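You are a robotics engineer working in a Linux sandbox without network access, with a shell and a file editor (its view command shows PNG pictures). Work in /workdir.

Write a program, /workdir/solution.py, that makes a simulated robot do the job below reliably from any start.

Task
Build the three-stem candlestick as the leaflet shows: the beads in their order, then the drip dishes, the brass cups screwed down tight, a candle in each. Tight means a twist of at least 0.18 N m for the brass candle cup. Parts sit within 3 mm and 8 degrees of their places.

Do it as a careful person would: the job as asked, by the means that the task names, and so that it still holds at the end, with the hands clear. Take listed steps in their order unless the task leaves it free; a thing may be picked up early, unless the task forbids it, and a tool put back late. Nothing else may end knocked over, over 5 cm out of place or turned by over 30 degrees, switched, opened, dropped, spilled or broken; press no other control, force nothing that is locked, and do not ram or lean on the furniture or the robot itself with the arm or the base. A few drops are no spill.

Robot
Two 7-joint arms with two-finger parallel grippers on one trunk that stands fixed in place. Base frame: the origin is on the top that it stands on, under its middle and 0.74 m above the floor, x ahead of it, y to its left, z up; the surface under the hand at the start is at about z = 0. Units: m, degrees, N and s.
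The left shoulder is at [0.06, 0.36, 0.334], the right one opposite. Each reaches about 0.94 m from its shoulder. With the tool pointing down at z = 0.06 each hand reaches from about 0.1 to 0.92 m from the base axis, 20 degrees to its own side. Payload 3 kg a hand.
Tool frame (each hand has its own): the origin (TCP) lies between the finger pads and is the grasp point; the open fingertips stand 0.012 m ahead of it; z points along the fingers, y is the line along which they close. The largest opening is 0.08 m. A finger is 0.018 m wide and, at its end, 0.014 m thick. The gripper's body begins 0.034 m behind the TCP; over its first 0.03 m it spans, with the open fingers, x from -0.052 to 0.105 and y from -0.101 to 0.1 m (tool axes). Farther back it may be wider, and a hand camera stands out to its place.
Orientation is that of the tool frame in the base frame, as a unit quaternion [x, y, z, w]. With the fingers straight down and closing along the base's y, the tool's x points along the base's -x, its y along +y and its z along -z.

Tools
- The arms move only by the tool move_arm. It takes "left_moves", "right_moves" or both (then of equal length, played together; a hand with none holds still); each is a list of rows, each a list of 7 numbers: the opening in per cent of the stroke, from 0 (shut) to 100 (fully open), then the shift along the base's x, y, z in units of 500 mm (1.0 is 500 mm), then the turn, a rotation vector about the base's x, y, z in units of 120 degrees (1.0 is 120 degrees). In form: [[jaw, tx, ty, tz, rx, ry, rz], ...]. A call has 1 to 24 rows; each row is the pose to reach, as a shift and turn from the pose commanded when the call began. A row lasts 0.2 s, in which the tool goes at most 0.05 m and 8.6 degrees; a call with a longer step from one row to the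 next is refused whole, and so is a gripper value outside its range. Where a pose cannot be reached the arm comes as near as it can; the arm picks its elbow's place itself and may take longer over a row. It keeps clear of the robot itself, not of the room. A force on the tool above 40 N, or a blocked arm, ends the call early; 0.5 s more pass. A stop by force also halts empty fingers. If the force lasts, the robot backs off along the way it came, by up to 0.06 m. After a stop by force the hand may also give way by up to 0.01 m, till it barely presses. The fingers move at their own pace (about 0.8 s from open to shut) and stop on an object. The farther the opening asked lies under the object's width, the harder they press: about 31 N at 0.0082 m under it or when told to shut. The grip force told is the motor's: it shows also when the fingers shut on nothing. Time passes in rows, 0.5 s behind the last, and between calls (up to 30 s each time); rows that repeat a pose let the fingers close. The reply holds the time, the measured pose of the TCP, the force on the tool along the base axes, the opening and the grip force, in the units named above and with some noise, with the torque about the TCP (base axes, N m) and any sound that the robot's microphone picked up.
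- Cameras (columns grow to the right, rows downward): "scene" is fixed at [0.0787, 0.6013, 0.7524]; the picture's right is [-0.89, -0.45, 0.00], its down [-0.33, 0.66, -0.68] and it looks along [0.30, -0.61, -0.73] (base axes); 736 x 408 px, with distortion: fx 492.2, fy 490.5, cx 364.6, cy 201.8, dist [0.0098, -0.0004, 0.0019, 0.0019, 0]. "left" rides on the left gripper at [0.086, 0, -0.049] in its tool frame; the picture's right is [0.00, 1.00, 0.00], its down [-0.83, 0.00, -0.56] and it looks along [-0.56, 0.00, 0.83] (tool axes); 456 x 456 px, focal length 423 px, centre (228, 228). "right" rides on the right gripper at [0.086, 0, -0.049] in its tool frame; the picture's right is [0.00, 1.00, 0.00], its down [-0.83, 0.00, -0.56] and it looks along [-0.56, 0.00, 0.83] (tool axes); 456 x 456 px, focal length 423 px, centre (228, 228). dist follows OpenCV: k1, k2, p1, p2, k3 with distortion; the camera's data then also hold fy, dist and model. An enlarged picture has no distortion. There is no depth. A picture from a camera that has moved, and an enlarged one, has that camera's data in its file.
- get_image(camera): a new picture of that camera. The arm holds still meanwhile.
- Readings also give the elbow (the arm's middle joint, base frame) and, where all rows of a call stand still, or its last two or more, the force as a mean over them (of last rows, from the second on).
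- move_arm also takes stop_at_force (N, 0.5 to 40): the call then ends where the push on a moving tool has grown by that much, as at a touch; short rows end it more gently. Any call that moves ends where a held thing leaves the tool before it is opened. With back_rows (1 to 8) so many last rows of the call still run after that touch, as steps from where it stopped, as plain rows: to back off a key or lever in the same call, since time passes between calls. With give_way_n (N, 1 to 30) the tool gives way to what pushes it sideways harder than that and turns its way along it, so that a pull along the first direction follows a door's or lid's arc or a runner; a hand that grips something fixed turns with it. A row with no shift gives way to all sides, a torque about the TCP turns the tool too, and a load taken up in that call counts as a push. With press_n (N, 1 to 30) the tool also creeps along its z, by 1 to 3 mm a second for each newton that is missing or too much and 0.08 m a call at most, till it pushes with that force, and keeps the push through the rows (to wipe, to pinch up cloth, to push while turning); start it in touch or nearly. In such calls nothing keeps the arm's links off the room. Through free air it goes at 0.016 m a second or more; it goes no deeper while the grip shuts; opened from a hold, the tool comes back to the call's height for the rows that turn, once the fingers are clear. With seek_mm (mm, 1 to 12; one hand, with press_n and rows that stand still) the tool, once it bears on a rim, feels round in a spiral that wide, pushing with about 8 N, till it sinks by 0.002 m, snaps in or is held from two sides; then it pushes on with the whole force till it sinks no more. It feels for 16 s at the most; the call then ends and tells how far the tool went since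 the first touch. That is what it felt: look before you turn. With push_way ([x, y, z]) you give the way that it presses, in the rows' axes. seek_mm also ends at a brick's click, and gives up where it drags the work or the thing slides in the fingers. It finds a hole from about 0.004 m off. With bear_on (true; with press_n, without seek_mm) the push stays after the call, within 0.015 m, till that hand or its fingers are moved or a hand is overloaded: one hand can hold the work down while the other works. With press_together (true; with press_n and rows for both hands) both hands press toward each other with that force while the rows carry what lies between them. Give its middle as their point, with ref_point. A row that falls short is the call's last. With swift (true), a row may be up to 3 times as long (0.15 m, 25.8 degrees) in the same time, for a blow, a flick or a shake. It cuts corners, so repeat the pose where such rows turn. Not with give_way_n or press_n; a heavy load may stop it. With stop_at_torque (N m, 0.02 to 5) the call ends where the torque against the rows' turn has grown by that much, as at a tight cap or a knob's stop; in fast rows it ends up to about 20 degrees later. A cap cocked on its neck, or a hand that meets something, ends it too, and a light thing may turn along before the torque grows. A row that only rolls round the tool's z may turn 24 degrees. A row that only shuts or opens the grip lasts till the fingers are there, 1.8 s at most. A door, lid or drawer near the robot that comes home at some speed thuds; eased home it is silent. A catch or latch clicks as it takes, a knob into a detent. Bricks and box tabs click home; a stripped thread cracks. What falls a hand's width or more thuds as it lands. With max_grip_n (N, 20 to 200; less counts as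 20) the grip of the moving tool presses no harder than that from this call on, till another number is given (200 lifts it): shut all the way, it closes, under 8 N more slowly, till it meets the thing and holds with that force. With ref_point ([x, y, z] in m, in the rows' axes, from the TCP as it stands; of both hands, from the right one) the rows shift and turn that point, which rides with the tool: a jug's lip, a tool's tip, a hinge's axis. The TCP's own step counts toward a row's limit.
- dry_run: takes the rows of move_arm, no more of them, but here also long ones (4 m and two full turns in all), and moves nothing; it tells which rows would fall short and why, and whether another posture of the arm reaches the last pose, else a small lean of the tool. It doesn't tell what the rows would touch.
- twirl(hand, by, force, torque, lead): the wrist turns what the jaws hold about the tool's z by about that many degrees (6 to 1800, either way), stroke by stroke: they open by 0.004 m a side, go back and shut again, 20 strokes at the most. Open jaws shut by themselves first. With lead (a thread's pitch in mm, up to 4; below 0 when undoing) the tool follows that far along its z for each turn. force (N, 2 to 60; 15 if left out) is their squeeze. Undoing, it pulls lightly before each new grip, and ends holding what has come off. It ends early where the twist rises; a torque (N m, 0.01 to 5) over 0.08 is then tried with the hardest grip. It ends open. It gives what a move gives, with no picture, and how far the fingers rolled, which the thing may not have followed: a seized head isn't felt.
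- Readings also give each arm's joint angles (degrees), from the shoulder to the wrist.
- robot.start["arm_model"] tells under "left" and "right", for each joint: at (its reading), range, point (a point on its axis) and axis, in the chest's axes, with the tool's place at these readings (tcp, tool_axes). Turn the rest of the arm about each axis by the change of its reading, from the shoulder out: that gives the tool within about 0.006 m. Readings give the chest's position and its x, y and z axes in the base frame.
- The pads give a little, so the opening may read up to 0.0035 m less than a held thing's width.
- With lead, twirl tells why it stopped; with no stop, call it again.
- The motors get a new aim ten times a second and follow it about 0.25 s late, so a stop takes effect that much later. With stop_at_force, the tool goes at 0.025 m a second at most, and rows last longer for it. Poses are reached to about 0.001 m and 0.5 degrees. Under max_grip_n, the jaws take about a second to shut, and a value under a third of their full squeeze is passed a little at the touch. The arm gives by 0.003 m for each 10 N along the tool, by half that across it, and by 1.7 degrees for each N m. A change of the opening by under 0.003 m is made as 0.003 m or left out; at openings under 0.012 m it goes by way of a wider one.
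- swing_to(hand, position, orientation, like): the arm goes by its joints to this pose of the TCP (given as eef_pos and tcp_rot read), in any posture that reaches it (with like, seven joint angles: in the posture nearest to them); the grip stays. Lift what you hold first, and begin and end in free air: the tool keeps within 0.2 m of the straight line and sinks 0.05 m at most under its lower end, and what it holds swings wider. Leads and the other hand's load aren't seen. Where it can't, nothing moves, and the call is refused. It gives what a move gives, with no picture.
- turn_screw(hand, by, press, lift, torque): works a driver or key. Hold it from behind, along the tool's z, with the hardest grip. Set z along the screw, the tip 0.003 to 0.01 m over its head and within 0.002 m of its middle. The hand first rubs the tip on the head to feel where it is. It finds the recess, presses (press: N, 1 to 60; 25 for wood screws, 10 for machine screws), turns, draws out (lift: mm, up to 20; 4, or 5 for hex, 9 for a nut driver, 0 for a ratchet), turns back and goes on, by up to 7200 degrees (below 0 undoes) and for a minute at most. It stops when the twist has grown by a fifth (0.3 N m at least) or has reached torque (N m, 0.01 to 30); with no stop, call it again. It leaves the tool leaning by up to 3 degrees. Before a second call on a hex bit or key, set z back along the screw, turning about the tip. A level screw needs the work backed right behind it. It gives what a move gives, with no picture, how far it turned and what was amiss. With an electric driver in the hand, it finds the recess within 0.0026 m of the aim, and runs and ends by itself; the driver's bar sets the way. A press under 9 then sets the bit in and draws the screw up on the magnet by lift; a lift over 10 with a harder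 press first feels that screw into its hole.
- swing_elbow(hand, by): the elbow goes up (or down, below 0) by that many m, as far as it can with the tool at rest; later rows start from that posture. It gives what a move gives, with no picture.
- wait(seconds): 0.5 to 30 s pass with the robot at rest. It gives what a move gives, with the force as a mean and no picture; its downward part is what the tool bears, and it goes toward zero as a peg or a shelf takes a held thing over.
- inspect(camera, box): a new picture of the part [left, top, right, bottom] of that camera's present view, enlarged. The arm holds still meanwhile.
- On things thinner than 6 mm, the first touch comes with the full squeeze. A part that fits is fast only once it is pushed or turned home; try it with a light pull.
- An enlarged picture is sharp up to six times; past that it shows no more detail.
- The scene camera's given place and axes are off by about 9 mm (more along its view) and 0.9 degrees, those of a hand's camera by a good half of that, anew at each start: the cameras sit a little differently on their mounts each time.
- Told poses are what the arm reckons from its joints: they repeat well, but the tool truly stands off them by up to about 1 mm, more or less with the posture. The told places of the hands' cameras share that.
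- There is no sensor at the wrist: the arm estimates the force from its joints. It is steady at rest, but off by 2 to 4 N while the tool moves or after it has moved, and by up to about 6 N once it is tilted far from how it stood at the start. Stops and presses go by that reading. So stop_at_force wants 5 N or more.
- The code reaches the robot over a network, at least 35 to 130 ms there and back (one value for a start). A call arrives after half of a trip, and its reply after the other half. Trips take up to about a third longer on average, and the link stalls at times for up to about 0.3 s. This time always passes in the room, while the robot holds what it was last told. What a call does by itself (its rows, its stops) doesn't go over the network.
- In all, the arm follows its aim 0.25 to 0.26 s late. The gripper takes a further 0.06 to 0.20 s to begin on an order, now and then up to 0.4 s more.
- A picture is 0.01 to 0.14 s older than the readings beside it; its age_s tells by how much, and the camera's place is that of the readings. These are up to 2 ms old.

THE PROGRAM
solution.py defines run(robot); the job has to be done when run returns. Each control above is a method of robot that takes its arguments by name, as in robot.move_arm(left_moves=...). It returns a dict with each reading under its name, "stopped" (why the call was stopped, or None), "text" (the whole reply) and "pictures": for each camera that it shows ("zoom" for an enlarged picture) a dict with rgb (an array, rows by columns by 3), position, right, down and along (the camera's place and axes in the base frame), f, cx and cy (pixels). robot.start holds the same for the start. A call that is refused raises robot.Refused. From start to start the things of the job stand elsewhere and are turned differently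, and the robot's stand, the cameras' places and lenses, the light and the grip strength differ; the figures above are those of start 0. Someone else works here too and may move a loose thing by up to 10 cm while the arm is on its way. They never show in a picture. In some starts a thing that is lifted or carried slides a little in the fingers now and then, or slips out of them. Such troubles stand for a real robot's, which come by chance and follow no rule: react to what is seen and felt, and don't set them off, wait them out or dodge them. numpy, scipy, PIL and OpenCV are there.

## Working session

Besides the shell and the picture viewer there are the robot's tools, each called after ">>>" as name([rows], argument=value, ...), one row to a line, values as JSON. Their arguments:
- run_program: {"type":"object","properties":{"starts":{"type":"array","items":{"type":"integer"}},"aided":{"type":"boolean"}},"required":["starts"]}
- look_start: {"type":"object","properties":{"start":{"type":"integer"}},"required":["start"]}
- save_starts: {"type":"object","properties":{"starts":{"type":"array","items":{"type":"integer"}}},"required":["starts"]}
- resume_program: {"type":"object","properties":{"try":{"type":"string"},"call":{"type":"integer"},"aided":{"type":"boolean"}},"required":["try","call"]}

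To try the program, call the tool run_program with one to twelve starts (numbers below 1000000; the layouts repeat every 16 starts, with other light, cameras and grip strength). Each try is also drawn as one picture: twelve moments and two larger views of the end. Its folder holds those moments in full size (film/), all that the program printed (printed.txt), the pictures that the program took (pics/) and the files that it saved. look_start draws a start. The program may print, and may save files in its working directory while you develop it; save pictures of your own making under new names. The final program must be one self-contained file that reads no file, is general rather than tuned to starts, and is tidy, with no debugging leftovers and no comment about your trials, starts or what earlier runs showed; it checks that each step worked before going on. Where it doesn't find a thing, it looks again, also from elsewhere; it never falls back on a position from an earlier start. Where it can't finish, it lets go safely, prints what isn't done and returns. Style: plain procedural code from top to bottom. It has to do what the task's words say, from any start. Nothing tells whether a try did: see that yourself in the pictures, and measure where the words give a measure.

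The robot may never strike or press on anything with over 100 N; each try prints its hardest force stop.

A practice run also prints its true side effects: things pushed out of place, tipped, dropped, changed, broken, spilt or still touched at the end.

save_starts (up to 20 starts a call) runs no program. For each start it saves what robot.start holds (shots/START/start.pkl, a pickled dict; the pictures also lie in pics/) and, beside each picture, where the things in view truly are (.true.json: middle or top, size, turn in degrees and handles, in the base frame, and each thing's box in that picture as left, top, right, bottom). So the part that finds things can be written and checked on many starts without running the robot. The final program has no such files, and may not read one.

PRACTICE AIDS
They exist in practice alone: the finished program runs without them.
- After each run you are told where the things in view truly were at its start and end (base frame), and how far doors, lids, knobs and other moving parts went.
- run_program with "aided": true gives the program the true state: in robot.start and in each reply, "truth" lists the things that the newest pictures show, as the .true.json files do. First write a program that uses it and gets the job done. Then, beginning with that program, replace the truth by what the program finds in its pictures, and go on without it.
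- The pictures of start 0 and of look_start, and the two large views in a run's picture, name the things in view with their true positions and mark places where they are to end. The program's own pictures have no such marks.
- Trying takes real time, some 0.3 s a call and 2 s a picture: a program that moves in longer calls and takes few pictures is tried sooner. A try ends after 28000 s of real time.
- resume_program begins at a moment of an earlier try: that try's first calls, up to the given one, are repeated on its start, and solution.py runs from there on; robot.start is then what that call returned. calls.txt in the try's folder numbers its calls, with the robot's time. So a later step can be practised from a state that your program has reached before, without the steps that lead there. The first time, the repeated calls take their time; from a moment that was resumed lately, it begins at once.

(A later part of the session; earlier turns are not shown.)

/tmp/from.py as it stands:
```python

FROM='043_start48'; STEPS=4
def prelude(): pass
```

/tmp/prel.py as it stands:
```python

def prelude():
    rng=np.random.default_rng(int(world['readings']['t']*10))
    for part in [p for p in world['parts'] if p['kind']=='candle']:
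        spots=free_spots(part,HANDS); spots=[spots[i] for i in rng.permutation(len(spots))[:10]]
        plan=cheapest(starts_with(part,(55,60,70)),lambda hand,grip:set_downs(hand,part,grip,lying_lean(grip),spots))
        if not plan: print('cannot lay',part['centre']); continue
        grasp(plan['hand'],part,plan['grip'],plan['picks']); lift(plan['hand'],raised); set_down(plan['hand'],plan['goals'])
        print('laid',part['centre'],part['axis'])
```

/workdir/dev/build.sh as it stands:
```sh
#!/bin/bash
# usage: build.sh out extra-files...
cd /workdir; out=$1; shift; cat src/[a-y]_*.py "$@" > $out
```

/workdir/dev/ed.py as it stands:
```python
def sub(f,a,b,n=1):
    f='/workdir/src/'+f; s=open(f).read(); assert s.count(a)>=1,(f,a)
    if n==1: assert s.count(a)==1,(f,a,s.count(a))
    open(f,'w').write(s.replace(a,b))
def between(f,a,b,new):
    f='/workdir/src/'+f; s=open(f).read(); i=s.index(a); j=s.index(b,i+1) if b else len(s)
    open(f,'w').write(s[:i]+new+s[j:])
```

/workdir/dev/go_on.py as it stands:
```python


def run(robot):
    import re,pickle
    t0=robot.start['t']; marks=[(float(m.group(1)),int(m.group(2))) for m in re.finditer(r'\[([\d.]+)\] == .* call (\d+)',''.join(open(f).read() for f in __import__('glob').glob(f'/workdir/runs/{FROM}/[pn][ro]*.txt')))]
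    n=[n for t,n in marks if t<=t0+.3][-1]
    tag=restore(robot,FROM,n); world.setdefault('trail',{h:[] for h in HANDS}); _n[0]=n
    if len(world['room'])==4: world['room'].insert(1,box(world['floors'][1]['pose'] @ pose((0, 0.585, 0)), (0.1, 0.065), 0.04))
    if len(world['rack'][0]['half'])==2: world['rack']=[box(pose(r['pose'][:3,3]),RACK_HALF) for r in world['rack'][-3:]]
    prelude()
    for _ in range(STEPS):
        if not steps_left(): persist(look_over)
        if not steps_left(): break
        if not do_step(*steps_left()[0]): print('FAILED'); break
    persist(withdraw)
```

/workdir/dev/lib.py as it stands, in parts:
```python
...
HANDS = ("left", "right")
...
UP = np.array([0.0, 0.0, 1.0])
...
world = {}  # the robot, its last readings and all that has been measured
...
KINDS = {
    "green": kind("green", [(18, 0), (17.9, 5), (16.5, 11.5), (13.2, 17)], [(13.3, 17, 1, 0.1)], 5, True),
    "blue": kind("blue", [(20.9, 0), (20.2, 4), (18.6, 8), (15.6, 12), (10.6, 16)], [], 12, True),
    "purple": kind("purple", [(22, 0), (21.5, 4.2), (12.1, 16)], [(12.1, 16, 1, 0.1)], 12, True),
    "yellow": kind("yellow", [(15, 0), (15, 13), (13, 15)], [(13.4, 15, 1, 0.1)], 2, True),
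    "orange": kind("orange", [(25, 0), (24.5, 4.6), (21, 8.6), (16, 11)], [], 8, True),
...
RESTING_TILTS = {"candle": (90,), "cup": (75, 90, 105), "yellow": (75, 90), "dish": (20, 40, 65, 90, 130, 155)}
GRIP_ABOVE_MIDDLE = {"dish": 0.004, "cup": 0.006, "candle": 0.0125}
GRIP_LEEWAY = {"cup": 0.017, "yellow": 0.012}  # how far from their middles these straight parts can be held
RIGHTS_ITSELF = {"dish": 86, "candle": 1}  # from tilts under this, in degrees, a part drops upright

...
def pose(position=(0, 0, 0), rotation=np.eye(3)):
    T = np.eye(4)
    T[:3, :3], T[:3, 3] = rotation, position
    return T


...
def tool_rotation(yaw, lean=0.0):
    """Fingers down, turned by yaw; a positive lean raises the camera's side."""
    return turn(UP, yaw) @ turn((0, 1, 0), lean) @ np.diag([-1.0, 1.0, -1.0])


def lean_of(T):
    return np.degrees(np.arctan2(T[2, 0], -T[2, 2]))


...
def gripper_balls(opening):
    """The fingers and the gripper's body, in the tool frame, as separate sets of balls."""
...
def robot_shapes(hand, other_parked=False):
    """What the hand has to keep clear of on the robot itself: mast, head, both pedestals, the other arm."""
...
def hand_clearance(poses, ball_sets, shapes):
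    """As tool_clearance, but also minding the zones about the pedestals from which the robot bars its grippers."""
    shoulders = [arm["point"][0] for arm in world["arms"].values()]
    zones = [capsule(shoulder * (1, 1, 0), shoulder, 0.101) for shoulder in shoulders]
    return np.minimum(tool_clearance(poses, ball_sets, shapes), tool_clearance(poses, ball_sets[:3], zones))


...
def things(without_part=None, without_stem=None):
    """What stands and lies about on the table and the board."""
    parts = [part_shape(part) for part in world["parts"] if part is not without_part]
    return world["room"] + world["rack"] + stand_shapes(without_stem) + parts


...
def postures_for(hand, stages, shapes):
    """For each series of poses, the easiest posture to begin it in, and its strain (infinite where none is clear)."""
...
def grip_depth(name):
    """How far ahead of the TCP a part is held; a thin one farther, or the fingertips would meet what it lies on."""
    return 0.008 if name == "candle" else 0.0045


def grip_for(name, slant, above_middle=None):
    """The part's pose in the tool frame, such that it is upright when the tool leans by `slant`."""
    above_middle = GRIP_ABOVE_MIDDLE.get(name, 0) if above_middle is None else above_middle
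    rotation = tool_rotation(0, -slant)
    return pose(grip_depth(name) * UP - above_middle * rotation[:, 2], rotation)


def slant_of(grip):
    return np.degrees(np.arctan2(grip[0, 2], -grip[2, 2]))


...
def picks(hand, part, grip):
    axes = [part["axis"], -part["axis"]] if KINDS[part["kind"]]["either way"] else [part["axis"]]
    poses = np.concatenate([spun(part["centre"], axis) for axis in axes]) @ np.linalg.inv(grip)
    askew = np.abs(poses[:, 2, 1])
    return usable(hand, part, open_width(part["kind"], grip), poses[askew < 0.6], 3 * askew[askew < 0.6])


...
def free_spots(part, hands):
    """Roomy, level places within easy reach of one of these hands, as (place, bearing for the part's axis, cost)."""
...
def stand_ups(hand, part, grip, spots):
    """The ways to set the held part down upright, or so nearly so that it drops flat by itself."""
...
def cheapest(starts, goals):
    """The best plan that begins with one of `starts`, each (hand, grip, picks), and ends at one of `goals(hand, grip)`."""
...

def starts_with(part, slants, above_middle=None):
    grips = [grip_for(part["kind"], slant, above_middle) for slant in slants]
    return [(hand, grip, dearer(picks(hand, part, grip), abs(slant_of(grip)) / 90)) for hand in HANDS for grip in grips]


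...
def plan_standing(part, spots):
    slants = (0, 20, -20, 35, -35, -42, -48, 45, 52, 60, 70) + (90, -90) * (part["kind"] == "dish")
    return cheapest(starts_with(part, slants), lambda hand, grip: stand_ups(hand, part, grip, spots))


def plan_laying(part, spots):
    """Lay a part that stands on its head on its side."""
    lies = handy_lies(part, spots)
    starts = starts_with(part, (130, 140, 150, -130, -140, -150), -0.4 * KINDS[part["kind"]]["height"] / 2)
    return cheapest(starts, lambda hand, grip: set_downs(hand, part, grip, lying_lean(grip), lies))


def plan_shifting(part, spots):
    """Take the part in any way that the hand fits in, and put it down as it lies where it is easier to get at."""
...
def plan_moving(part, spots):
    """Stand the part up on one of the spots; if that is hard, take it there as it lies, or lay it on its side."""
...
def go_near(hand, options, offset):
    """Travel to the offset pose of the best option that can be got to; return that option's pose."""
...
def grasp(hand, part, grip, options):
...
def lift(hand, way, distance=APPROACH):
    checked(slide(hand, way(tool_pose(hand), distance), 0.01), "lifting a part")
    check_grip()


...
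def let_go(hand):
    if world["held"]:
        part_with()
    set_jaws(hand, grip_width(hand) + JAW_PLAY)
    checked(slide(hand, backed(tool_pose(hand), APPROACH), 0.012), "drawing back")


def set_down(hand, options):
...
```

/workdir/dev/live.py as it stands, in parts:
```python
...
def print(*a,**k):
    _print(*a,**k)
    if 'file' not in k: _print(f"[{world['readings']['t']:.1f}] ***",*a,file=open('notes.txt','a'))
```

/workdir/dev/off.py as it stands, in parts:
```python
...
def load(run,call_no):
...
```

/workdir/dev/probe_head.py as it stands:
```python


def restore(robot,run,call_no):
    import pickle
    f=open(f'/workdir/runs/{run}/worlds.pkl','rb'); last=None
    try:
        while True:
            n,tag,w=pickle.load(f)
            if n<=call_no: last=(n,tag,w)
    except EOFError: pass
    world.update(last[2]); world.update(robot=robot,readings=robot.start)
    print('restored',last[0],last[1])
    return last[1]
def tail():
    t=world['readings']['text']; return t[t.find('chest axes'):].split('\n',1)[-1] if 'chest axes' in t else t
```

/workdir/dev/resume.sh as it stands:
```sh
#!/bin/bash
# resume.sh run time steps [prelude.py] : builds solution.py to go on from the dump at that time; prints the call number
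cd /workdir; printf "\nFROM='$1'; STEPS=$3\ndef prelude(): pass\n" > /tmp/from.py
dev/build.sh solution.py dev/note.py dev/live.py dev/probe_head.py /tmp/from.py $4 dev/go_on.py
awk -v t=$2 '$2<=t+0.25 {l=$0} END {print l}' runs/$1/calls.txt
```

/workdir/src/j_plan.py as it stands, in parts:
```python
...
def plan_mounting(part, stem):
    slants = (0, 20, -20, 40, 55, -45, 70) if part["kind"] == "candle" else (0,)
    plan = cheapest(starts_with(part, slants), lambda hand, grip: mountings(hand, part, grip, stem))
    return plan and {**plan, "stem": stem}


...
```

```bash
cd /workdir && cut -c1-200 runs/045_start48/notes.txt | head -150; ls runs/045_start48/pics | head
```

```text
[1647.0] *** restored 1002 ('advance', 'candle', 0)
   [1650.2] NEWPOS 1003 green barrel bead [0.385, 0.09, 0.059] 77.0 0
   [1650.2] NEWPOS 1003 purple spindle bead [0.384, 0.0, 0.058] -7.0 0
   [1650.2] NEWPOS 1003 green barrel bead [0.384, -0.09, 0.059] 161.0 0
   [1650.2] NEWPOS 1003 red candle [0.28, -0.175, 0.053] -90.0 0
   [1650.2] NEWPOS 1003 red candle [0.28, -0.225, 0.053] -90.0 0
   [1650.2] NEWPOS 1003 red candle [0.28, -0.275, 0.053] -90.0 0
   [1662.9] dry run 
   [1664.1] last look candle [-1.0, 0.2, 0.0] 0.3565 0.4824
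   [1664.1]      off truth [-0.6, 0.2, 0.0] true tilt 0
   [1669.7] grip 0.0186 [-0.0, -0.0, -1.2]
   [1669.7]      truth in hand [-0.2, 0.1, -0.6] tilt 0 expected 0.4837
   [1679.1] dry run 
   [1679.1]      truth in hand [-0.1, -0.5, -0.5] tilt 90 expected 90.0192
   [1685.2] set down None [0.4, 0.6, 0.7]
   [1686.2] NEWPOS 1024 red candle [0.134, 0.159, 0.01] 70.0 90
[1687.6] *** laid [0.13400691 0.15861458 0.00936035] [ 0.94140185 -0.33728551  0.00101616]
   [1696.5] dry run 
   [1697.7] last look candle [-0.9, 0.1, 0.0] 0.179 0.4842
   [1697.7]      off truth [-0.2, 0.3, 0.0] true tilt 0
   [1703.3] grip 0.0189 [-0.2, 0.1, -0.0]
   [1703.3]      truth in hand [-0.2, -0.4, -0.2] tilt 0 expected 0.1681
   [1724.2] dry run 
   [1724.2]      truth in hand [-0.3, -0.3, 0.4] tilt 90 expected 89.9319
   [1730.6] set down stopped in row 21 (right hand): the force on the tool changed by as much as was asked; the commanded pose now lies on the row's line, as far along as the tool got [-0.2, 0.1, 0.5]
   [1732.0] NEWPOS 1047 red candle [0.253, 0.059, 0.022] -30.0 90
[1733.4] *** laid [0.25381599 0.05785392 0.02210342] [-0.5035355  -0.86396941  0.00297642]
   [1744.5] dry run 
   [1745.7] last look candle [-1.1, 0.2, 0.0] 0.5749 0.4886
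   [1745.7]      off truth [-0.2, 0.1, 0.0] true tilt 0
   [1751.5] grip 0.0189 [-0.1, 0.0, 0.3]
   [1751.5]      truth in hand [0.1, 0.0, 0.2] tilt 0 expected 0.1887
   [1763.8] dry run 
   [1763.8]      truth in hand [0.1, -0.2, -0.1] tilt 90 expected 89.9618
   [1770.1] set down None [-0.4, 0.1, -0.0]
   [1771.1] NEWPOS 1071 red candle [0.394, -0.282, 0.022] -70.0 90
[1772.5] *** laid [ 0.39381024 -0.28200931  0.02201656] [ 0.93706634  0.34913707 -0.00315887]
   [1772.5] == advance candle 0 call 1072
   [1779.4]      off truth [-0.5, -0.2, -0.2] true tilt 90
   [1779.4] study right candle [0.2525, 0.0588, 0.0218] [-0.4953, -0.8687, 0.0] 0.4211 False
   [1785.5]      off truth [-0.8, -0.5, -0.2] true tilt 90
   [1785.5] study right candle [0.2522, 0.0585, 0.0218] [-0.5056, -0.8628, 0.0] 0.4466 True
   [1789.8]      off truth [0.4, -0.5, -0.2] true tilt 90
   [1789.8] study right candle [0.1344, 0.1585, 0.0098] [0.9374, -0.3483, 0.0] 0.5128 False
   [1795.2]      off truth [0.1, -0.4, -0.2] true tilt 90
   [1795.2] study right candle [0.1341, 0.1586, 0.0098] [0.9393, -0.3431, 0.0] 0.4979 True
   [1811.8]      off truth [1.2, 0.6, -0.2] true tilt 90
   [1811.8] study left candle [0.3952, -0.2814, 0.0218] [0.9368, 0.3498, 0.0] 0.4532 False
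   [1817.9]      off truth [1.1, 0.7, -0.2] true tilt 90
   [1817.9] study left candle [0.3951, -0.2813, 0.0218] [0.9383, 0.3459, -0.0] 0.4486 True
   [1817.9] plan candle [0.3951, -0.2813, 0.0218] [0.9383, 0.3459, -0.0] left 70.0 0.0 5.5976 0
   [1817.9] plan candle [0.2522, 0.0585, 0.0218] [-0.5056, -0.8628, 0.0] left 55.0 0.0 4.5977 0
   [1817.9] plan candle [0.1341, 0.1586, 0.0098] [0.9393, -0.3431, 0.0] right 70.0 0.0 7.057 0
   [1832.2] dry run 
   [1833.4] last look candle [0.8, 1.4, -0.0] 0.9094 0.4287
   [1833.4]      off truth [-0.0, 0.8, -0.2] true tilt 90
   [1839.0] grip 0.0189 [0.3, 0.3, -0.3]
   [1839.0]      truth in hand [0.9, 0.1, -0.9] tilt 90 expected 90.0362
   [1850.8] dry run 
   [1852.0] crown 0 cup [-10.7, -8.4, -0.0] -0.1115
   [1852.0]      truth in hand [1.4, -0.3, -1.1] tilt 0 expected 0.0189
[1852.0] *** candle for stem 1: the stem is not as it was left
   [1852.0] == recover candle 0 call 1122
   [1856.9] crown 2 cup [0.3, -1.3, 0.0] 0.7132
   [1856.9] crown 1 cup [0.3, -1.1, 0.0] 1.0416
   [1862.2] dry run 
   [1862.2]      truth in hand [0.1, 0.1, 0.1] tilt 1 expected 0.0172
   [1868.5] set down stopped in row 21 (left hand): the force on the tool changed by as much as was asked; the commanded pose now lies on the row's line, as far along as the tool got [1.2, -0.8, 0.0]
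   [1869.5] NEWPOS 1135 red candle [0.354, 0.277, 0.053] -97.0 0
   [1889.3] == advance candle 0 call 1152
   [1908.2]      off truth [-0.7, 0.0, 0.0] true tilt 0
   [1908.2] study right candle [0.3533, 0.277, 0.053] [0.0, 0.0, 1.0] 0.5329 False
   [1913.7]      off truth [-0.6, -0.2, 0.0] true tilt 0
   [1913.7] study right candle [0.3534, 0.2768, 0.053] [0.0, 0.0, 1.0] 0.5092 True
   [1913.7] plan candle [0.3534, 0.2768, 0.053] [0.0, 0.0, 1.0] right 0.0 0.0 0.0905 0
   [1924.3] dry run 
   [1925.5] last look candle [-0.3, 0.7, -0.0] 0.0363 0.5297
   [1925.5]      off truth [-0.8, 0.6, -0.0] true tilt 0
   [1931.0] grip 0.0189 [0.1, -0.1, 0.1]
   [1931.0]      truth in hand [0.6, 0.2, -0.0] tilt 0 expected 0.4131
   [1938.1] dry run 
   [1939.3] crown 0 cup [-0.8, 0.4, 0.0] 0.6375
   [1939.3]      truth in hand [0.8, -0.5, -0.4] tilt 0 expected 0.3625
   [1945.6] sink 0.0057 stopped in row 23 (right hand): the force on the tool changed by as much as was asked; the commanded pose now lies on the row's line, as far along as the tool got [-0.7, 1.2, 1
   [1945.6] put on candle [-0.1, -0.3, 20.3] 0.02
   [1945.6]      truth [0.384, -0.09, 0.169] -6.0 0
   [1954.4] seated candle [-0.9, 0.2, 0.2] 0.1125 0.4695
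   [1954.4]      off truth [-0.4, -0.7, 0.2] true tilt 0
   [1954.4] == advance candle 2 call 1192
   [1954.4] plan candle [0.1341, 0.1586, 0.0098] [0.9393, -0.3431, 0.0] right 70.0 0.0 5.6176 2
   [1954.4] plan candle [0.3951, -0.2813, 0.0218] [0.9383, 0.3459, -0.0] right 70.0 0.0 5.5984 2
   [1962.8] dry run 
   [1964.0] last look candle [-0.9, -1.0, 0.0] 0.547 0.4012
   [1964.0]      off truth [0.2, -0.3, -0.2] true tilt 90
   [1969.6] grip 0.0186 [0.3, 0.1, 0.2]
   [1969.6]      truth in hand [-0.2, -0.4, -0.2] tilt 90 expected 89.8233
   [1978.6] dry run 
   [1979.8]      truth in hand [0.1, -0.3, -0.5] tilt 0 expected 0.2283
[1979.8] *** candle for stem 3: the stem is not as it was left
   [1979.8] == recover candle 2 call 1209
   [1984.7] crown 0 candle [-0.1, -0.4, 0.0] 0.504
   [1984.7] crown 1 cup [-0.0, 0.0, 0.0] 1.0084
   [1992.7] dry run 
   [1992.7]      truth in hand [0.5, -0.4, 0.1] tilt 90 expected 90.2414
   [1999.1] set down stopped in row 21 (right hand): the force on the tool changed by as much as was asked; the commanded pose now lies on the row's line, as far along as the tool got [-0.0, 0.5, 0.2]
   [2000.1] NEWPOS 1222 red candle [0.434, -0.222, 0.022] -111.0 90
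   [2026.2] == advance candle 2 call 1241
   [2048.9]      off truth [1.3, -0.1, -0.2] true tilt 90
   [2048.9] study left candle [0.4353, -0.2221, 0.0218] [0.9327, -0.3606, -0.0] 0.421 False
   [2056.5]      off truth [0.6, -0.5, -0.2] true tilt 90
   [2056.5] study left candle [0.4346, -0.2225, 0.0218] [0.9358, -0.3526, 0.0] 0.4032 True
   [2056.5] plan candle [0.1341, 0.1586, 0.0098] [0.9393, -0.3431, 0.0] right 70.0 0.0 6.431 2
   [2056.5] plan candle [0.4346, -0.2225, 0.0218] [0.9358, -0.3526, 0.0] left 70.0 0.0 5.5729 2
   [2061.5] dry run 
   [2062.7] last look candle [-0.5, 0.4, -0.0] 0.4498 0.3487
   [2062.7]      off truth [0.1, -0.1, -0.2] true tilt 90
   [2068.3] grip 0.0186 [-0.0, -0.3, 0.2]
   [2068.3]      truth in hand [-0.2, 0.1, -0.1] tilt 90 expected 90.0655
   [2077.8] dry run 
   [2079.0]      truth in hand [0.9, -0.4, 0.3] tilt 0 expected 0.1567
[2079.0] *** candle for stem 3: the stem is not as it was left
   [2079.0] == recover candle 2 call 1272
   [2084.2] crown 0 candle [0.5, 0.9, 0.0] 0.5088
   [2084.2] crown 1 cup [0.5, 0.5, 0.0] 1.0467
   [2093.4] dry run 
   [2093.4]      truth in hand [0.4, 0.4, -0.0] tilt 90 expected 90.0345
   [2099.5] set down None [0.3, 0.3, -0.0]
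   [2100.7] NEWPOS 1285 red candle [0.454, 0.258, 0.022] -90.0 90
   [2158.2] == advance candle 2 call 1330
   [2195.7]      off truth [0.4, -0.2, -0.2] true tilt 90
   [2195.7] study right candle [0.4544, 0.2578, 0.0218] [1.0, -0.0094, 0.0] 0.4293 False
   [2201.4]      off truth [0.0, -1.1, -0.2] true tilt 90
   [2201.4] study right candle [0.454, 0.2569, 0.0218] [1.0, -0.0035, -0.0] 0.4396 True
   [2201.4] plan candle [0.454, 0.2569, 0.0218] [1.0, -0.0035, -0.0] right 70.0 0.0 6.044 2
   [2201.4] plan candle [0.1341, 0.1586, 0.0098] [0.9393, -0.3431, 0.0] right 70.0 0.0 5.731 2
   [2207.4] dry run 
   [2208.6] last look candle [-0.3, -0.2, -0.0] 0.5942 0.4333
   [2208.6]      off truth [-0.2, -0.6, -0.2] true tilt 90
   [2214.2] grip 0.0186 [-0.4, 0.1, 0.1]
   [2214.2]      truth in hand [0.3, 0.2, -0.3] tilt 90 expected 90.1882
   [2222.1] dry run 
   [2223.3]      truth in hand [0.4, 0.7, -0.3] tilt 1 expected 0.1004
[2223.3] *** candle for stem 3: the stem is not as it was left
   [2223.3] == recover candle 2 call 1360
   [2228.7] crown 0 candle [-0.6, 0.2, 0.0] 0.4757
   [2228.7] crown 1 cup [-0.5, -0.1, 0.0] 0.9945
   [2233.8] dry run 
   [2233.8]      truth in hand [1.1, 0.1, 0.0] tilt 90 expected 90.0321
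   [2239.9] set down None [0.5, -0.3, 0.0]
   [2240.9] NEWPOS 1372 red candle [0.175, 0.118, 0.01] 110.0 90
1066_zoom.json
1066_zoom.png
1075_right.json
1075_right.png
1076_zoom.json
1076_zoom.png
1098_right.json
1098_right.png
1099_zoom.json
1099_zoom.png
```

```bash
cd /workdir && python3 - <<'E'
exec(open('dev/ed.py').read())
sub('j_plan.py','slants = (0, 20, -20, 40, 55, -45, 70) if','slants = (0, 20, -20) if')
E
dev/resume.sh 043_start48 1646.8 4 /tmp/prel.py
```

```text
1002 1647.0 s inspect
```

>>> resume_program(try="043_start48", call=1002, aided=true)

```text
start 48: the program ran to its end; ended at 2207 s after 348 calls; force stops 0; side effects: none; picture: runs/046_start48/film.png
truly, at the start (base frame, m): green barrel bead middle [0.434, 0.318, 0.029], turned -92.0 degrees; blue round bead middle [0.467, 0.07, 0.028], turned 14.0 degrees; drip dish middle [0.275, 0.049, 0.02], turned 88.0 degrees; purple spindle bead middle [0.361, 0.172, 0.028], turned 43.0 degrees; yellow drum bead middle [0.367, -0.29, 0.027], turned -1.0 degrees; orange disc bead middle [0.368, 0.26, 0.023], turned -157.0 degrees; drip dish middle [0.196, 0.159, 0.012], turned -102.0 degrees; green barrel bead middle [0.472, -0.106, 0.029], turned -157.0 degrees; blue round bead middle [0.489, 0.162, 0.028], turned 164.0 degrees; drip dish middle [0.246, -0.119, 0.02], turned -80.0 degrees; red candle middle [0.28, -0.175, 0.053], turned -90.0 degrees; red candle middle [0.28, -0.225, 0.053], turned -90.0 degrees; red candle middle [0.28, -0.275, 0.053], turned -90.0 degrees; brass candle cup middle [0.293, 0.155, 0.026], turned 0.0 degrees; brass candle cup middle [0.278, 0.204, 0.026], turned -4.0 degrees; brass candle cup middle [0.189, 0.288, 0.014], turned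 58.0 degrees
truly, at the end (base frame, m): green barrel bead middle [0.385, 0.09, 0.059], turned 77.0 degrees; blue round bead middle [0.385, -0.091, 0.092], turned 14.0 degrees; drip dish middle [0.385, 0.091, 0.116], turned 78.0 degrees; purple spindle bead middle [0.384, 0.0, 0.058], turned -7.0 degrees; orange disc bead middle [0.384, 0.0, 0.115], turned -67.0 degrees; drip dish middle [0.384, 0.0, 0.134], turned -135.0 degrees; green barrel bead middle [0.384, -0.09, 0.059], turned 161.0 degrees; blue round bead middle [0.385, 0.09, 0.092], turned 14.0 degrees; drip dish middle [0.384, -0.091, 0.116], turned -40.0 degrees; red candle middle [0.385, -0.09, 0.169], turned -140.0 degrees; red candle middle [0.385, 0.0, 0.187], turned 25.0 degrees; red candle middle [0.385, 0.089, 0.169], turned 151.0 degrees; brass candle cup middle [0.385, 0.09, 0.131], turned 79.0 degrees; brass candle cup middle [0.384, -0.09, 0.131], turned -2.0 degrees; brass candle cup middle [0.385, 0.0, 0.149], turned 145.0 degrees
restored 1002 ('advance', 'candle', 0)
laid [0.13391716 0.15804981 0.00993147] [ 9.39070287e-01 -3.43725124e-01  1.84874223e-04]
laid [0.25387644 0.05770172 0.02205078] [-0.50208852 -0.86481015  0.0032436 ]
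laid [ 0.39475188 -0.28228305  0.02200212] [ 0.93951065  0.34251236 -0.00224005]
```

```bash
cd /workdir; grep -h "NEWPOS" runs/04[0-4]*/notes.txt | awk '$NF>100' | cut -c1-120 | head -20; echo; grep -E "plan (cup|dish)" runs/0[34]*/notes.txt | grep -E "\-(1\.0|0\.9[0-9]*)\] (left|right)" | cut -c1-200 | head; echo; grep -h "NEWPOS" runs/04[0-4]*/notes.txt | grep -E "dish" | awk '{print $NF}' | sort -n | uniq -c
```

```text
   [587.5] NEWPOS 420 yellow drum bead [0.397, -0.333, 0.027] -116.0 180
   [361.0] NEWPOS 278 green barrel bead [0.385, 0.04, 0.059] 169.0 180
   [664.4] NEWPOS 492 blue round bead [0.453, 0.218, 0.028] -14.0 180
   [469.8] NEWPOS 342 green barrel bead [0.455, -0.25, 0.029] 152.0 180
   [524.4] NEWPOS 375 green barrel bead [0.385, 0.04, 0.059] 42.0 180
   [365.6] NEWPOS 279 green barrel bead [0.385, 0.04, 0.059] 168.0 180
   [185.7] NEWPOS 145 orange t-shirt [0.364, 0.532, 0.032] None None
   [519.0] NEWPOS 380 green barrel bead [0.453, 0.227, 0.029] 107.0 180
   [568.1] NEWPOS 412 green barrel bead [0.385, 0.04, 0.059] 127.0 180
   [193.8] NEWPOS 150 orange t-shirt [0.364, 0.582, 0.032] None None
   [366.7] NEWPOS 280 green barrel bead [0.455, -0.24, 0.029] -111.0 180
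   [394.6] NEWPOS 302 green barrel bead [0.46, -0.123, 0.029] -147.0 180
   [503.6] NEWPOS 375 green barrel bead [0.386, 0.09, 0.059] 102.0 180


     14 0
      1 1
      1 4
      1 5
      1 16
      1 21
      1 30
      1 34
```

```bash
cd /workdir && grep -n "== advance dish 0\|== advance cup 0" runs/043_start48/notes.txt | head -4 && cat > /tmp/prel2.py <<'E'

def prelude():
    rng=np.random.default_rng(5)
    cups=[p for p in world['parts'] if p['kind']=='cup' and abs(p['axis'][2])<.3]
    for part in cups[:2]:
        part['axis']=-part['axis']
        for _ in range(3):
            plan=plan_moving(part,free_spots(part,HANDS))
            if not plan: print('cannot',part['centre']); break
            grasp(plan['hand'],part,plan['grip'],plan['picks']); lift(plan['hand'],backed); set_down(plan['hand'],plan['goals'])
            print('cup now',part['centre'],part['axis'])
            if part['axis'][2]>.9: break
    for part in [p for p in world['parts'] if p['kind']=='dish' and p['axis'][2]>.99][:1]:
        spots=free_spots(part,HANDS)
        def goals(hand,grip):
            poses=np.array([pose(place+.075*UP,tool_rotation(h,85)) for place,h,_ in spots])
            shapes=robot_shapes(hand,True)+things(part)+world['floors']
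            poses=poses[hand_clearance(poses,gripper_balls(.07),shapes)>.01]
            q,c=postures_for(hand,[poses],shapes)
            return [(c[i],poses[i],q[i]) for i in np.argsort(c) if np.isfinite(c[i])]
        plan=cheapest(starts_with(part,(-25,-30,-33)),goals)
        if not plan: print('cannot flip'); continue
        h=plan['hand']; grasp(h,part,plan['grip'],plan['picks']); lift(h,backed); go_near(h,plan['goals'],lambda T:T); let_go(h)
        print('dish dropped',part['centre'],part['axis'])
E
t=$(grep "== advance dish 0" runs/043_start48/notes.txt | head -1 | sed 's/.*\[\([0-9.]*\)\].*/\1/'); dev/resume.sh 043_start48 $t 6 /tmp/prel2.py
```

```text
254:   [677.3] == advance dish 0 call 534
299:   [799.6] == advance cup 0 call 631
310:   [843.9] == advance cup 0 call 651
328:   [890.3] == advance cup 0 call 682
534 677.5 s inspect
```

>>> resume_program(try="043_start48", call=534, aided=true)

```text
start 48: the program ran to its end; ended at 2537 s after 1096 calls; force stops 0; side effects: none; picture: runs/047_start48/film.png
truly, at the start (base frame, m): green barrel bead middle [0.434, 0.318, 0.029], turned -92.0 degrees; blue round bead middle [0.467, 0.07, 0.028], turned 14.0 degrees; drip dish middle [0.275, 0.049, 0.02], turned 88.0 degrees; purple spindle bead middle [0.361, 0.172, 0.028], turned 43.0 degrees; yellow drum bead middle [0.367, -0.29, 0.027], turned -1.0 degrees; orange disc bead middle [0.368, 0.26, 0.023], turned -157.0 degrees; drip dish middle [0.196, 0.159, 0.012], turned -102.0 degrees; green barrel bead middle [0.472, -0.106, 0.029], turned -157.0 degrees; blue round bead middle [0.489, 0.162, 0.028], turned 164.0 degrees; drip dish middle [0.246, -0.119, 0.02], turned -80.0 degrees; red candle middle [0.28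, -0.175, 0.053], turned -90.0 degrees; red candle middle [0.28, -0.225, 0.053], turned -90.0 degrees; red candle middle [0.28, -0.275, 0.053], turned -90.0 degrees; brass candle cup middle [0.293, 0.155, 0.026], turned 0.0 degrees; brass candle cup middle [0.278, 0.204, 0.026], turned -4.0 degrees; brass candle cup middle [0.189, 0.288, 0.014], turned 58.0 degrees
truly, at the end (base frame, m): 
restored 534 ('advance', 'dish', 0)
cup now [0.31399793 0.27761661 0.02540007] [ 9.99997669e-01 -2.04502587e-03 -6.93171895e-04]
cup now [0.31462544 0.2776     0.02520117] [ 9.99997484e-01 -2.04502587e-03 -9.21423173e-04]
cup now [0.31429123 0.27850931 0.02530036] [ 9.99986729e-01 -1.09163898e-04 -5.15068654e-03]
cup now [ 0.39446165 -0.28150116  0.02939277] [-3.70250428e-02  7.51229414e-04  9.99314056e-01]
dish dropped [ 0.36797261 -0.19658411  0.08770251] [ 0.71769009 -0.60341546 -0.34757836]
dish for stem 2: stopped while lifting a part: stopped in row 5 (left hand): the held thing left the tool; the commanded pose is now the measured one
FAILED
```

```bash
cd /workdir && grep -E "\*\*\*|plan |NEWPOS|==|study" runs/047_start48/notes.txt | cut -c1-190 | awk 'NR<=130'
```

```text
[677.5] *** restored 534 ('advance', 'dish', 0)
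   [700.0] NEWPOS 535 green barrel bead [0.385, 0.09, 0.059] 78.0 0
   [700.0] NEWPOS 535 drip dish [0.275, 0.049, 0.02] 88.0 0
   [700.0] NEWPOS 535 purple spindle bead [0.384, 0.0, 0.058] -7.0 0
   [700.0] NEWPOS 535 drip dish [0.196, 0.159, 0.012] -102.0 19
   [700.0] NEWPOS 535 green barrel bead [0.385, -0.09, 0.059] 161.0 0
   [700.0] NEWPOS 535 drip dish [0.246, -0.119, 0.02] -80.0 0
   [700.0] NEWPOS 535 red candle [0.28, -0.175, 0.053] -90.0 0
   [700.0] NEWPOS 535 red candle [0.28, -0.225, 0.053] -90.0 0
   [700.0] NEWPOS 535 red candle [0.28, -0.275, 0.053] -90.0 0
   [700.0] NEWPOS 535 brass candle cup [0.295, 0.154, 0.026] -27.0 90
   [700.0] NEWPOS 535 brass candle cup [0.279, 0.201, 0.026] -80.0 90
   [700.0] NEWPOS 535 brass candle cup [0.189, 0.288, 0.014] 58.0 90
   [721.4] NEWPOS 551 brass candle cup [0.314, 0.276, 0.026] -91.0 90
[722.8] *** cup now [0.31399793 0.27761661 0.02540007] [ 9.99997669e-01 -2.04502587e-03 -6.93171895e-04]
[767.7] *** cup now [0.31462544 0.2776     0.02520117] [ 9.99997484e-01 -2.04502587e-03 -9.21423173e-04]
   [813.7] NEWPOS 588 brass candle cup [0.314, 0.284, 0.026] 90.0 90
[815.1] *** cup now [0.31429123 0.27850931 0.02530036] [ 9.99986729e-01 -1.09163898e-04 -5.15068654e-03]
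   [846.0] NEWPOS 608 brass candle cup [0.396, -0.281, 0.029] 9.0 180
[847.5] *** cup now [ 0.39446165 -0.28150116  0.02939277] [-3.70250428e-02  7.51229414e-04  9.99314056e-01]
   [875.8] NEWPOS 627 drip dish [0.387, -0.213, 0.02] 149.0 180
[877.2] *** dish dropped [ 0.36797261 -0.19658411  0.08770251] [ 0.71769009 -0.60341546 -0.34757836]
   [877.2] == advance dish 0 call 628
   [885.2] study right cup [0.3133, 0.2843, 0.0254] [-1.0, 0.0019, -0.0] 0.7392 False
   [892.3] study right cup [0.3131, 0.2842, 0.0254] [-1.0, 0.0024, 0.0] 0.719 True
   [907.9] study left yellow [0.3982, -0.2828, 0.027] [0.0, 0.0, 1.0] 0.5487 False
   [913.8] study left cup [0.3962, -0.2813, 0.029] [-0.0, -0.0, -1.0] 0.5989 True
   [918.0] study left dish [0.3843, -0.2051, 0.0384] [0.7655, -0.2239, -0.6032] 0.0548 False
   [923.5] study left dish [0.3887, -0.2126, 0.02] [-0.0, -0.0, -1.0] 0.5831 True
   [923.5] plan dish [0.2747, 0.0487, 0.02] [0.0, 0.0, 1.0] left 0.0 0.0 0.1558 0
   [960.7] == advance dish 2 call 687
   [960.7] plan dish [0.1958, 0.1586, 0.0133] [-0.3299, -0.0069, 0.944] right 0.0 0.0 0.8692 2
   [1004.5] == advance dish 1 call 720
   [1004.5] plan dish [0.3887, -0.2126, 0.02] [-0.0, -0.0, -1.0] right -172.0 -0.0 6.3744 None
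   [1050.1] NEWPOS 740 drip dish [0.275, 0.178, 0.02] 101.0 180
   [1051.5] == advance dish 1 call 741
   [1054.2] study right dish [0.2751, 0.1778, 0.02] [-0.0, -0.0, -1.0] 0.5068 False
   [1059.9] study right dish [0.2749, 0.1778, 0.02] [-0.0, -0.0, -1.0] 0.5191 True
   [1059.9] plan dish [0.2749, 0.1778, 0.02] [-0.0, -0.0, -1.0] right 176.0 0.0 6.3236 None
   [1097.9] == advance dish 1 call 768
   [1101.6] study right dish [0.274, 0.1774, 0.02] [-0.0, -0.0, -1.0] 0.5386 False
   [1106.8] study right dish [0.2741, 0.1776, 0.02] [-0.0, -0.0, -1.0] 0.4962 True
   [1106.8] plan dish [0.2741, 0.1776, 0.02] [-0.0, -0.0, -1.0] right 176.0 0.0 6.3241 None
   [1144.5] == advance dish 1 call 795
   [1147.2] study right dish [0.2741, 0.1785, 0.02] [-0.0, -0.0, -1.0] 0.5421 False
   [1152.7] study right dish [0.274, 0.1785, 0.02] [-0.0, -0.0, -1.0] 0.5399 True
   [1152.7] plan dish [0.274, 0.1785, 0.02] [-0.0, -0.0, -1.0] right 176.0 -0.0 6.3251 None
   [1196.0] == advance dish 1 call 823
   [1198.6] study right dish [0.2739, 0.1779, 0.02] [-0.0, -0.0, -1.0] 0.5532 False
   [1203.6] study right dish [0.2736, 0.178, 0.02] [-0.0, -0.0, -1.0] 0.5312 True
   [1203.6] plan dish [0.2736, 0.178, 0.02] [-0.0, -0.0, -1.0] right -176.0 -0.0 6.329 None
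   [1247.8] NEWPOS 851 drip dish [0.435, 0.219, 0.02] 47.0 180
   [1249.2] == advance dish 1 call 852
   [1252.0] study right dish [0.435, 0.2184, 0.02] [-0.0, -0.0, -1.0] 0.5479 False
   [1257.0] study right dish [0.4347, 0.2184, 0.02] [-0.0, -0.0, -1.0] 0.5043 True
   [1257.0] plan dish [0.4347, 0.2184, 0.02] [-0.0, -0.0, -1.0] right 172.0 0.0 6.3285 None
   [1291.8] == advance dish 1 call 878
   [1294.5] study right dish [0.435, 0.2169, 0.02] [-0.0, -0.0, -1.0] 0.4873 False
   [1300.0] study right dish [0.4349, 0.2171, 0.02] [-0.0, -0.0, -1.0] 0.5068 True
   [1300.0] plan dish [0.4349, 0.2171, 0.02] [-0.0, -0.0, -1.0] right 176.0 -0.0 6.3326 None
   [1340.5] == advance dish 1 call 905
   [1343.1] study right dish [0.4344, 0.2172, 0.02] [-0.0, -0.0, -1.0] 0.5083 False
   [1348.7] study right dish [0.4343, 0.2172, 0.02] [-0.0, -0.0, -1.0] 0.5042 True
   [1348.7] plan dish [0.4343, 0.2172, 0.02] [-0.0, -0.0, -1.0] right 176.0 0.0 6.3339 None
   [1383.8] == advance dish 1 call 932
   [1387.1] study right dish [0.434, 0.2175, 0.02] [-0.0, -0.0, -1.0] 0.5427 False
   [1392.7] study right dish [0.4338, 0.2178, 0.02] [-0.0, -0.0, -1.0] 0.506 True
   [1392.7] plan dish [0.4338, 0.2178, 0.02] [-0.0, -0.0, -1.0] right -172.0 -0.0 6.3362 None
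   [1430.8] == advance dish 1 call 959
   [1433.4] study right dish [0.2742, 0.1786, 0.02] [-0.0, -0.0, -1.0] 0.5161 False
   [1439.0] study right dish [0.2741, 0.1785, 0.02] [-0.0, -0.0, -1.0] 0.521 True
   [1439.0] plan dish [0.2741, 0.1785, 0.02] [-0.0, -0.0, -1.0] right 176.0 0.0 6.3532 None
   [1477.4] == advance dish 1 call 986
   [1480.7] study right dish [0.2746, 0.1781, 0.02] [-0.0, -0.0, -1.0] 0.5693 False
   [1485.6] study right dish [0.2744, 0.1781, 0.02] [-0.0, -0.0, -1.0] 0.5418 True
   [1485.6] plan dish [0.2744, 0.1781, 0.02] [-0.0, -0.0, -1.0] right -168.0 0.0 6.3544 None
   [1522.6] NEWPOS 1013 drip dish [0.135, 0.158, 0.008] -121.0 180
   [1524.0] == advance dish 1 call 1014
   [1531.0] study right dish [0.1349, 0.1571, 0.008] [-0.0, -0.0, -1.0] 0.2712 False
   [1536.3] study right dish [0.1349, 0.1572, 0.008] [-0.0, -0.0, -1.0] 0.3059 False
   [1546.1] study right dish [0.1349, 0.1573, 0.008] [-0.0, -0.0, -1.0] 0.3061 False
   [1551.6] study right dish [0.1348, 0.1573, 0.008] [-0.0, -0.0, -1.0] 0.2967 False
   [1566.8] study left dish [0.1348, 0.158, 0.008] [-0.0, -0.0, -1.0] 0.4521 False
   [1577.8] study left dish [0.1349, 0.1579, 0.008] [-0.0, -0.0, -1.0] 0.3779 False
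   [1582.6] study left dish [0.135, 0.1579, 0.008] [-0.0, -0.0, -1.0] 0.3805 False
   [1589.6] study left dish [0.135, 0.1578, 0.008] [-0.0, -0.0, -1.0] 0.3876 False
   [1589.6] plan dish [0.135, 0.1578, 0.008] [-0.0, -0.0, -1.0] right 168.0 0.0 7.0418 None
   [1636.0] NEWPOS 1082 drip dish [0.155, 0.098, 0.008] -79.0 180
   [1637.4] == advance dish 1 call 1083
   [1640.1] study right dish [0.1546, 0.0979, 0.008] [-0.0, -0.0, -1.0] 0.3001 False
   [1646.2] study right dish [0.1543, 0.098, 0.008] [-0.0, -0.0, -1.0] 0.2967 False
   [1652.2] study right dish [0.1545, 0.0981, 0.008] [-0.0, -0.0, -1.0] 0.3116 False
   [1661.8] study right dish [0.1545, 0.098, 0.008] [-0.0, -0.0, -1.0] 0.3087 False
   [1678.7] study left dish [0.1546, 0.0989, 0.008] [-0.0, -0.0, -1.0] 0.4405 False
   [1688.4] study left dish [0.1546, 0.0988, 0.008] [-0.0, -0.0, -1.0] 0.38 False
   [1693.1] study left dish [0.1548, 0.0986, 0.008] [-0.0, -0.0, -1.0] 0.3951 False
   [1699.7] study left dish [0.1549, 0.0986, 0.008] [-0.0, -0.0, -1.0] 0.3987 False
   [1699.7] plan dish [0.1549, 0.0986, 0.008] [-0.0, -0.0, -1.0] left 168.0 0.0 6.7667 None
   [1741.8] == advance dish 1 call 1148
   [1756.7] study right dish [0.4336, 0.2168, 0.02] [-0.0, -0.0, -1.0] 0.4841 False
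   [1762.2] study right dish [0.4335, 0.2167, 0.02] [-0.0, -0.0, -1.0] 0.5192 True
   [1762.2] plan dish [0.4335, 0.2167, 0.02] [-0.0, -0.0, -1.0] right -172.0 0.0 6.3468 None
   [1799.0] == advance dish 1 call 1178
   [1802.7] study right dish [0.4336, 0.2176, 0.02] [-0.0, -0.0, -1.0] 0.4801 False
   [1808.0] study right dish [0.4336, 0.2177, 0.02] [-0.0, -0.0, -1.0] 0.5107 True
   [1808.0] plan dish [0.4336, 0.2177, 0.02] [-0.0, -0.0, -1.0] right 168.0 0.0 6.3964 None
   [1844.5] == advance dish 1 call 1206
   [1847.6] study right dish [0.154, 0.0972, 0.008] [-0.0, -0.0, -1.0] 0.3456 False
   [1851.8] study right dish [0.1541, 0.0973, 0.008] [-0.0, -0.0, -1.0] 0.3012 False
   [1860.3] study right dish [0.154, 0.0973, 0.008] [-0.0, -0.0, -1.0] 0.308 False
   [1867.3] study right dish [0.1543, 0.0974, 0.008] [-0.0, -0.0, -1.0] 0.2841 False
   [1883.5] study left dish [0.1545, 0.0977, 0.008] [-0.0, -0.0, -1.0] 0.3824 False
   [1887.6] study left dish [0.1545, 0.0977, 0.008] [-0.0, -0.0, -1.0] 0.4278 True
   [1887.6] plan dish [0.1545, 0.0977, 0.008] [-0.0, -0.0, -1.0] left -168.0 0.0 6.7084 None
   [1929.3] == advance dish 1 call 1258
   [1943.6] study right dish [0.4332, 0.2172, 0.02] [-0.0, -0.0, -1.0] 0.4925 False
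   [1949.1] study right dish [0.4333, 0.2172, 0.02] [-0.0, -0.0, -1.0] 0.4924 True
   [1949.1] plan dish [0.4333, 0.2172, 0.02] [-0.0, -0.0, -1.0] right 176.0 -0.0 6.4667 None
   [1989.4] == advance dish 1 call 1288
   [1993.5] study right dish [0.4338, 0.2184, 0.02] [-0.0, -0.0, -1.0] 0.5444 False
   [1998.6] study right dish [0.4337, 0.2185, 0.02] [-0.0, -0.0, -1.0] 0.5047 True
   [1998.6] plan dish [0.4337, 0.2185, 0.02] [-0.0, -0.0, -1.0] right -168.0 0.0 6.5252 None
   [2045.2] == advance dish 1 call 1318
   [2052.9] study right dish [0.1539, 0.0974, 0.008] [-0.0, -0.0, -1.0] 0.342 False
   [2058.9] study right dish [0.1538, 0.0973, 0.008] [-0.0, -0.0, -1.0] 0.3174 False
   [2066.4] study right dish [0.154, 0.0975, 0.008] [-0.0, -0.0, -1.0] 0.2905 False
   [2073.5] study right dish [0.154, 0.0974, 0.008] [-0.0, -0.0, -1.0] 0.3105 False
   [2088.4] study left dish [0.1543, 0.0982, 0.008] [-0.0, -0.0, -1.0] 0.4416 False
   [2098.1] study left dish [0.1542, 0.0981, 0.008] [-0.0, -0.0, -1.0] 0.3678 False
   [2102.8] study left dish [0.1544, 0.0979, 0.008] [-0.0, -0.0, -1.0] 0.3884 False
```

```bash
cd /workdir && python3 - <<'E'
exec(open('dev/ed.py').read())
between('j_plan.py','def grip_for(name, slant','def slant_of','''def grip_for(name, slant):
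    """The part's pose in the tool frame, such that it is upright when the tool leans by `slant`."""
    toward_hand = GRIP_OFF_MIDDLE.get(name, 0) * (1 if abs(slant) <= 90 else -1)
    rotation = tool_rotation(0, -slant)
    return pose(grip_depth(name) * UP - toward_hand * rotation[:, 2], rotation)


''')
sub('b_kinds.py','GRIP_ABOVE_MIDDLE','GRIP_OFF_MIDDLE')
sub('b_kinds.py','"dish": 86','"dish": 104')
sub('j_plan.py','''def starts_with(part, slants, above_middle=None):
    grips = [grip_for(part["kind"], slant, above_middle) for slant in slants]''','''def starts_with(part, slants):
    grips = [grip_for(part["kind"], slant) for slant in slants]''')
sub('j_plan.py','(130, 140, 150, -130, -140, -150), -0.4 * KINDS[part["kind"]]["height"] / 2)','(130, 140, 150, -130, -140, -150))')
sub('j_plan.py','+ (90, -90) * (part','+ (90, -90, 150, 157, -135, -142) * (part')
E
dev/build.sh dev/lib.py dev/note.py; cat > /tmp/a3.py <<'E'
exec(open('/workdir/dev/off.py').read())
for call_no,c in ((720,None),(768,(0.2741, 0.1776, 0.02)),(1083,(0.1546,0.098,0.008))):
    print(load('047_start48',call_no))
    part=[p for p in world['parts'] if p['kind']=='dish'][0]
    part['sure']=True
    if c: part.update(centre=np.array(c),axis=-UP)
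    print(part['centre'],part['axis'])
    spots=free_spots(part,HANDS)
    for slant in (145,150,157,-130,-135,-142):
        g=grip_for('dish',slant)
        for h in HANDS:
            pk=picks(h,part,g); su=stand_ups(h,part,g,spots)
            print(slant,h,'pick',pk and round(pk[0][0],2),'standup',su and (round(su[0][0],2),round(lean_of(su[0][1]))))
    for f in (lambda:plan_standing(part,spots),lambda:plan_shifting(part,spots),lambda:plan_laying(part,spots),lambda:plan_moving(part,spots)):
        t=time.time(); p=f(); print(p and (p['cost'],p['hand'],slant_of(p['grip']),p['picks'][0][0]),time.time()-t)
E
python3 /tmp/a3.py
```

```text
('advance', 'dish', 1)
[ 0.389 -0.213  0.02 ] [-0. -0. -1.]
145 left pick [] standup (np.float64(10.86), 60)
145 right pick [] standup (np.float64(11.5), 60)
150 left pick 1.59 standup (np.float64(11.48), 60)
150 right pick 0.53 standup (np.float64(12.13), 60)
157 left pick 0.54 standup (np.float64(12.36), 60)
157 right pick 0.6 standup (np.float64(13.0), 60)
-130 left pick [] standup (np.float64(11.27), -40)
-130 right pick [] standup (np.float64(12.1), -40)
-135 left pick [] standup (np.float64(11.9), -40)
-135 right pick [] standup (np.float64(12.63), -40)
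-142 left pick [] standup (np.float64(12.77), -40)
-142 right pick [] standup (np.float64(13.38), -40)
(np.float64(14.32897394181304), 'right', np.float64(150.0), np.float64(2.200084327087415)) 1.7791063785552979
(np.float64(6.374385722920371), 'right', np.float64(-172.0), np.float64(0.33690017780435494)) 8.73413372039795
(np.float64(5.6943480333278895), 'left', np.float64(150.0), np.float64(3.9525244794807683)) 2.931403160095215
(np.float64(5.6943480333278895), 'left', np.float64(150.0), np.float64(3.9525244794807683)) 13.390849828720093
('advance', 'dish', 1)
[0.274 0.178 0.02 ] [-0. -0. -1.]
145 left pick [] standup (np.float64(10.86), 60)
145 right pick [] standup (np.float64(11.5), 60)
150 left pick 0.76 standup (np.float64(11.48), 60)
150 right pick 0.69 standup (np.float64(12.13), 60)
157 left pick 0.26 standup (np.float64(12.36), 60)
157 right pick 0.12 standup (np.float64(13.0), 60)
-130 left pick [] standup (np.float64(11.27), -40)
-130 right pick [] standup (np.float64(12.1), -40)
-135 left pick [] standup (np.float64(11.9), -40)
-135 right pick [] standup (np.float64(12.63), -40)
-142 left pick [] standup (np.float64(12.77), -40)
-142 right pick [] standup (np.float64(13.38), -40)
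(np.float64(14.480885449887664), 'right', np.float64(150.0), np.float64(2.351995835162039)) 1.8333356380462646
(np.float64(6.323935538370995), 'right', np.float64(176.0), np.float64(0.2868745328493751)) 8.924806594848633
(np.float64(4.867598871464482), 'left', np.float64(150.0), np.float64(3.12577531761736)) 3.1223957538604736
(np.float64(4.867598871464482), 'left', np.float64(150.0), np.float64(3.12577531761736)) 14.021110534667969
('advance', 'dish', 1)
[0.155 0.098 0.008] [-0. -0. -1.]
145 left pick [] standup (np.float64(10.86), 60)
145 right pick [] standup (np.float64(11.5), 60)
150 left pick 1.06 standup (np.float64(11.48), 60)
150 right pick 0.1 standup (np.float64(12.13), 60)
157 left pick 0.2 standup (np.float64(12.36), 60)
157 right pick 0.05 standup (np.float64(13.0), 60)
-130 left pick [] standup (np.float64(11.27), -40)
-130 right pick [] standup (np.float64(12.1), -40)
-135 left pick [] standup (np.float64(11.9), -40)
-135 right pick [] standup (np.float64(12.63), -40)
-142 left pick [] standup (np.float64(12.77), -40)
-142 right pick [] standup (np.float64(13.38), -40)
(np.float64(13.894441530202805), 'right', np.float64(150.0), np.float64(1.7655519154771797)) 1.673191785812378
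(np.float64(6.371712946922092), 'right', np.float64(-168.0), np.float64(0.31952732805375494)) 7.630790710449219
(np.float64(5.1734680879069685), 'left', np.float64(150.0), np.float64(3.4316445340598465)) 3.306459665298462
(np.float64(5.1734680879069685), 'left', np.float64(150.0), np.float64(3.4316445340598465)) 12.766125679016113
```

```bash
cd /workdir && python3 - <<'E'
exec(open('dev/ed.py').read())
sub('b_kinds.py','"dish": 104','"dish": 86')
sub('j_plan.py','+ (90, -90, 150, 157, -135, -142) * (part','+ (90, -90) * (part')
sub('j_plan.py','(130, 140, 150, -130, -140, -150))','(130, 140, 150, 155, -130, -140, -150))')
E
sed -i "s/part\['axis'\]=-part\['axis'\]/part['axis']=-part['axis']/; s/plan=plan_moving(part,free_spots(part,HANDS))/part['sure']=True; plan=plan_moving(part,free_spots(part,HANDS))/" /tmp/prel2.py
dev/resume.sh 043_start48 677.3 6 /tmp/prel2.py
```

```text
534 677.5 s inspect
```

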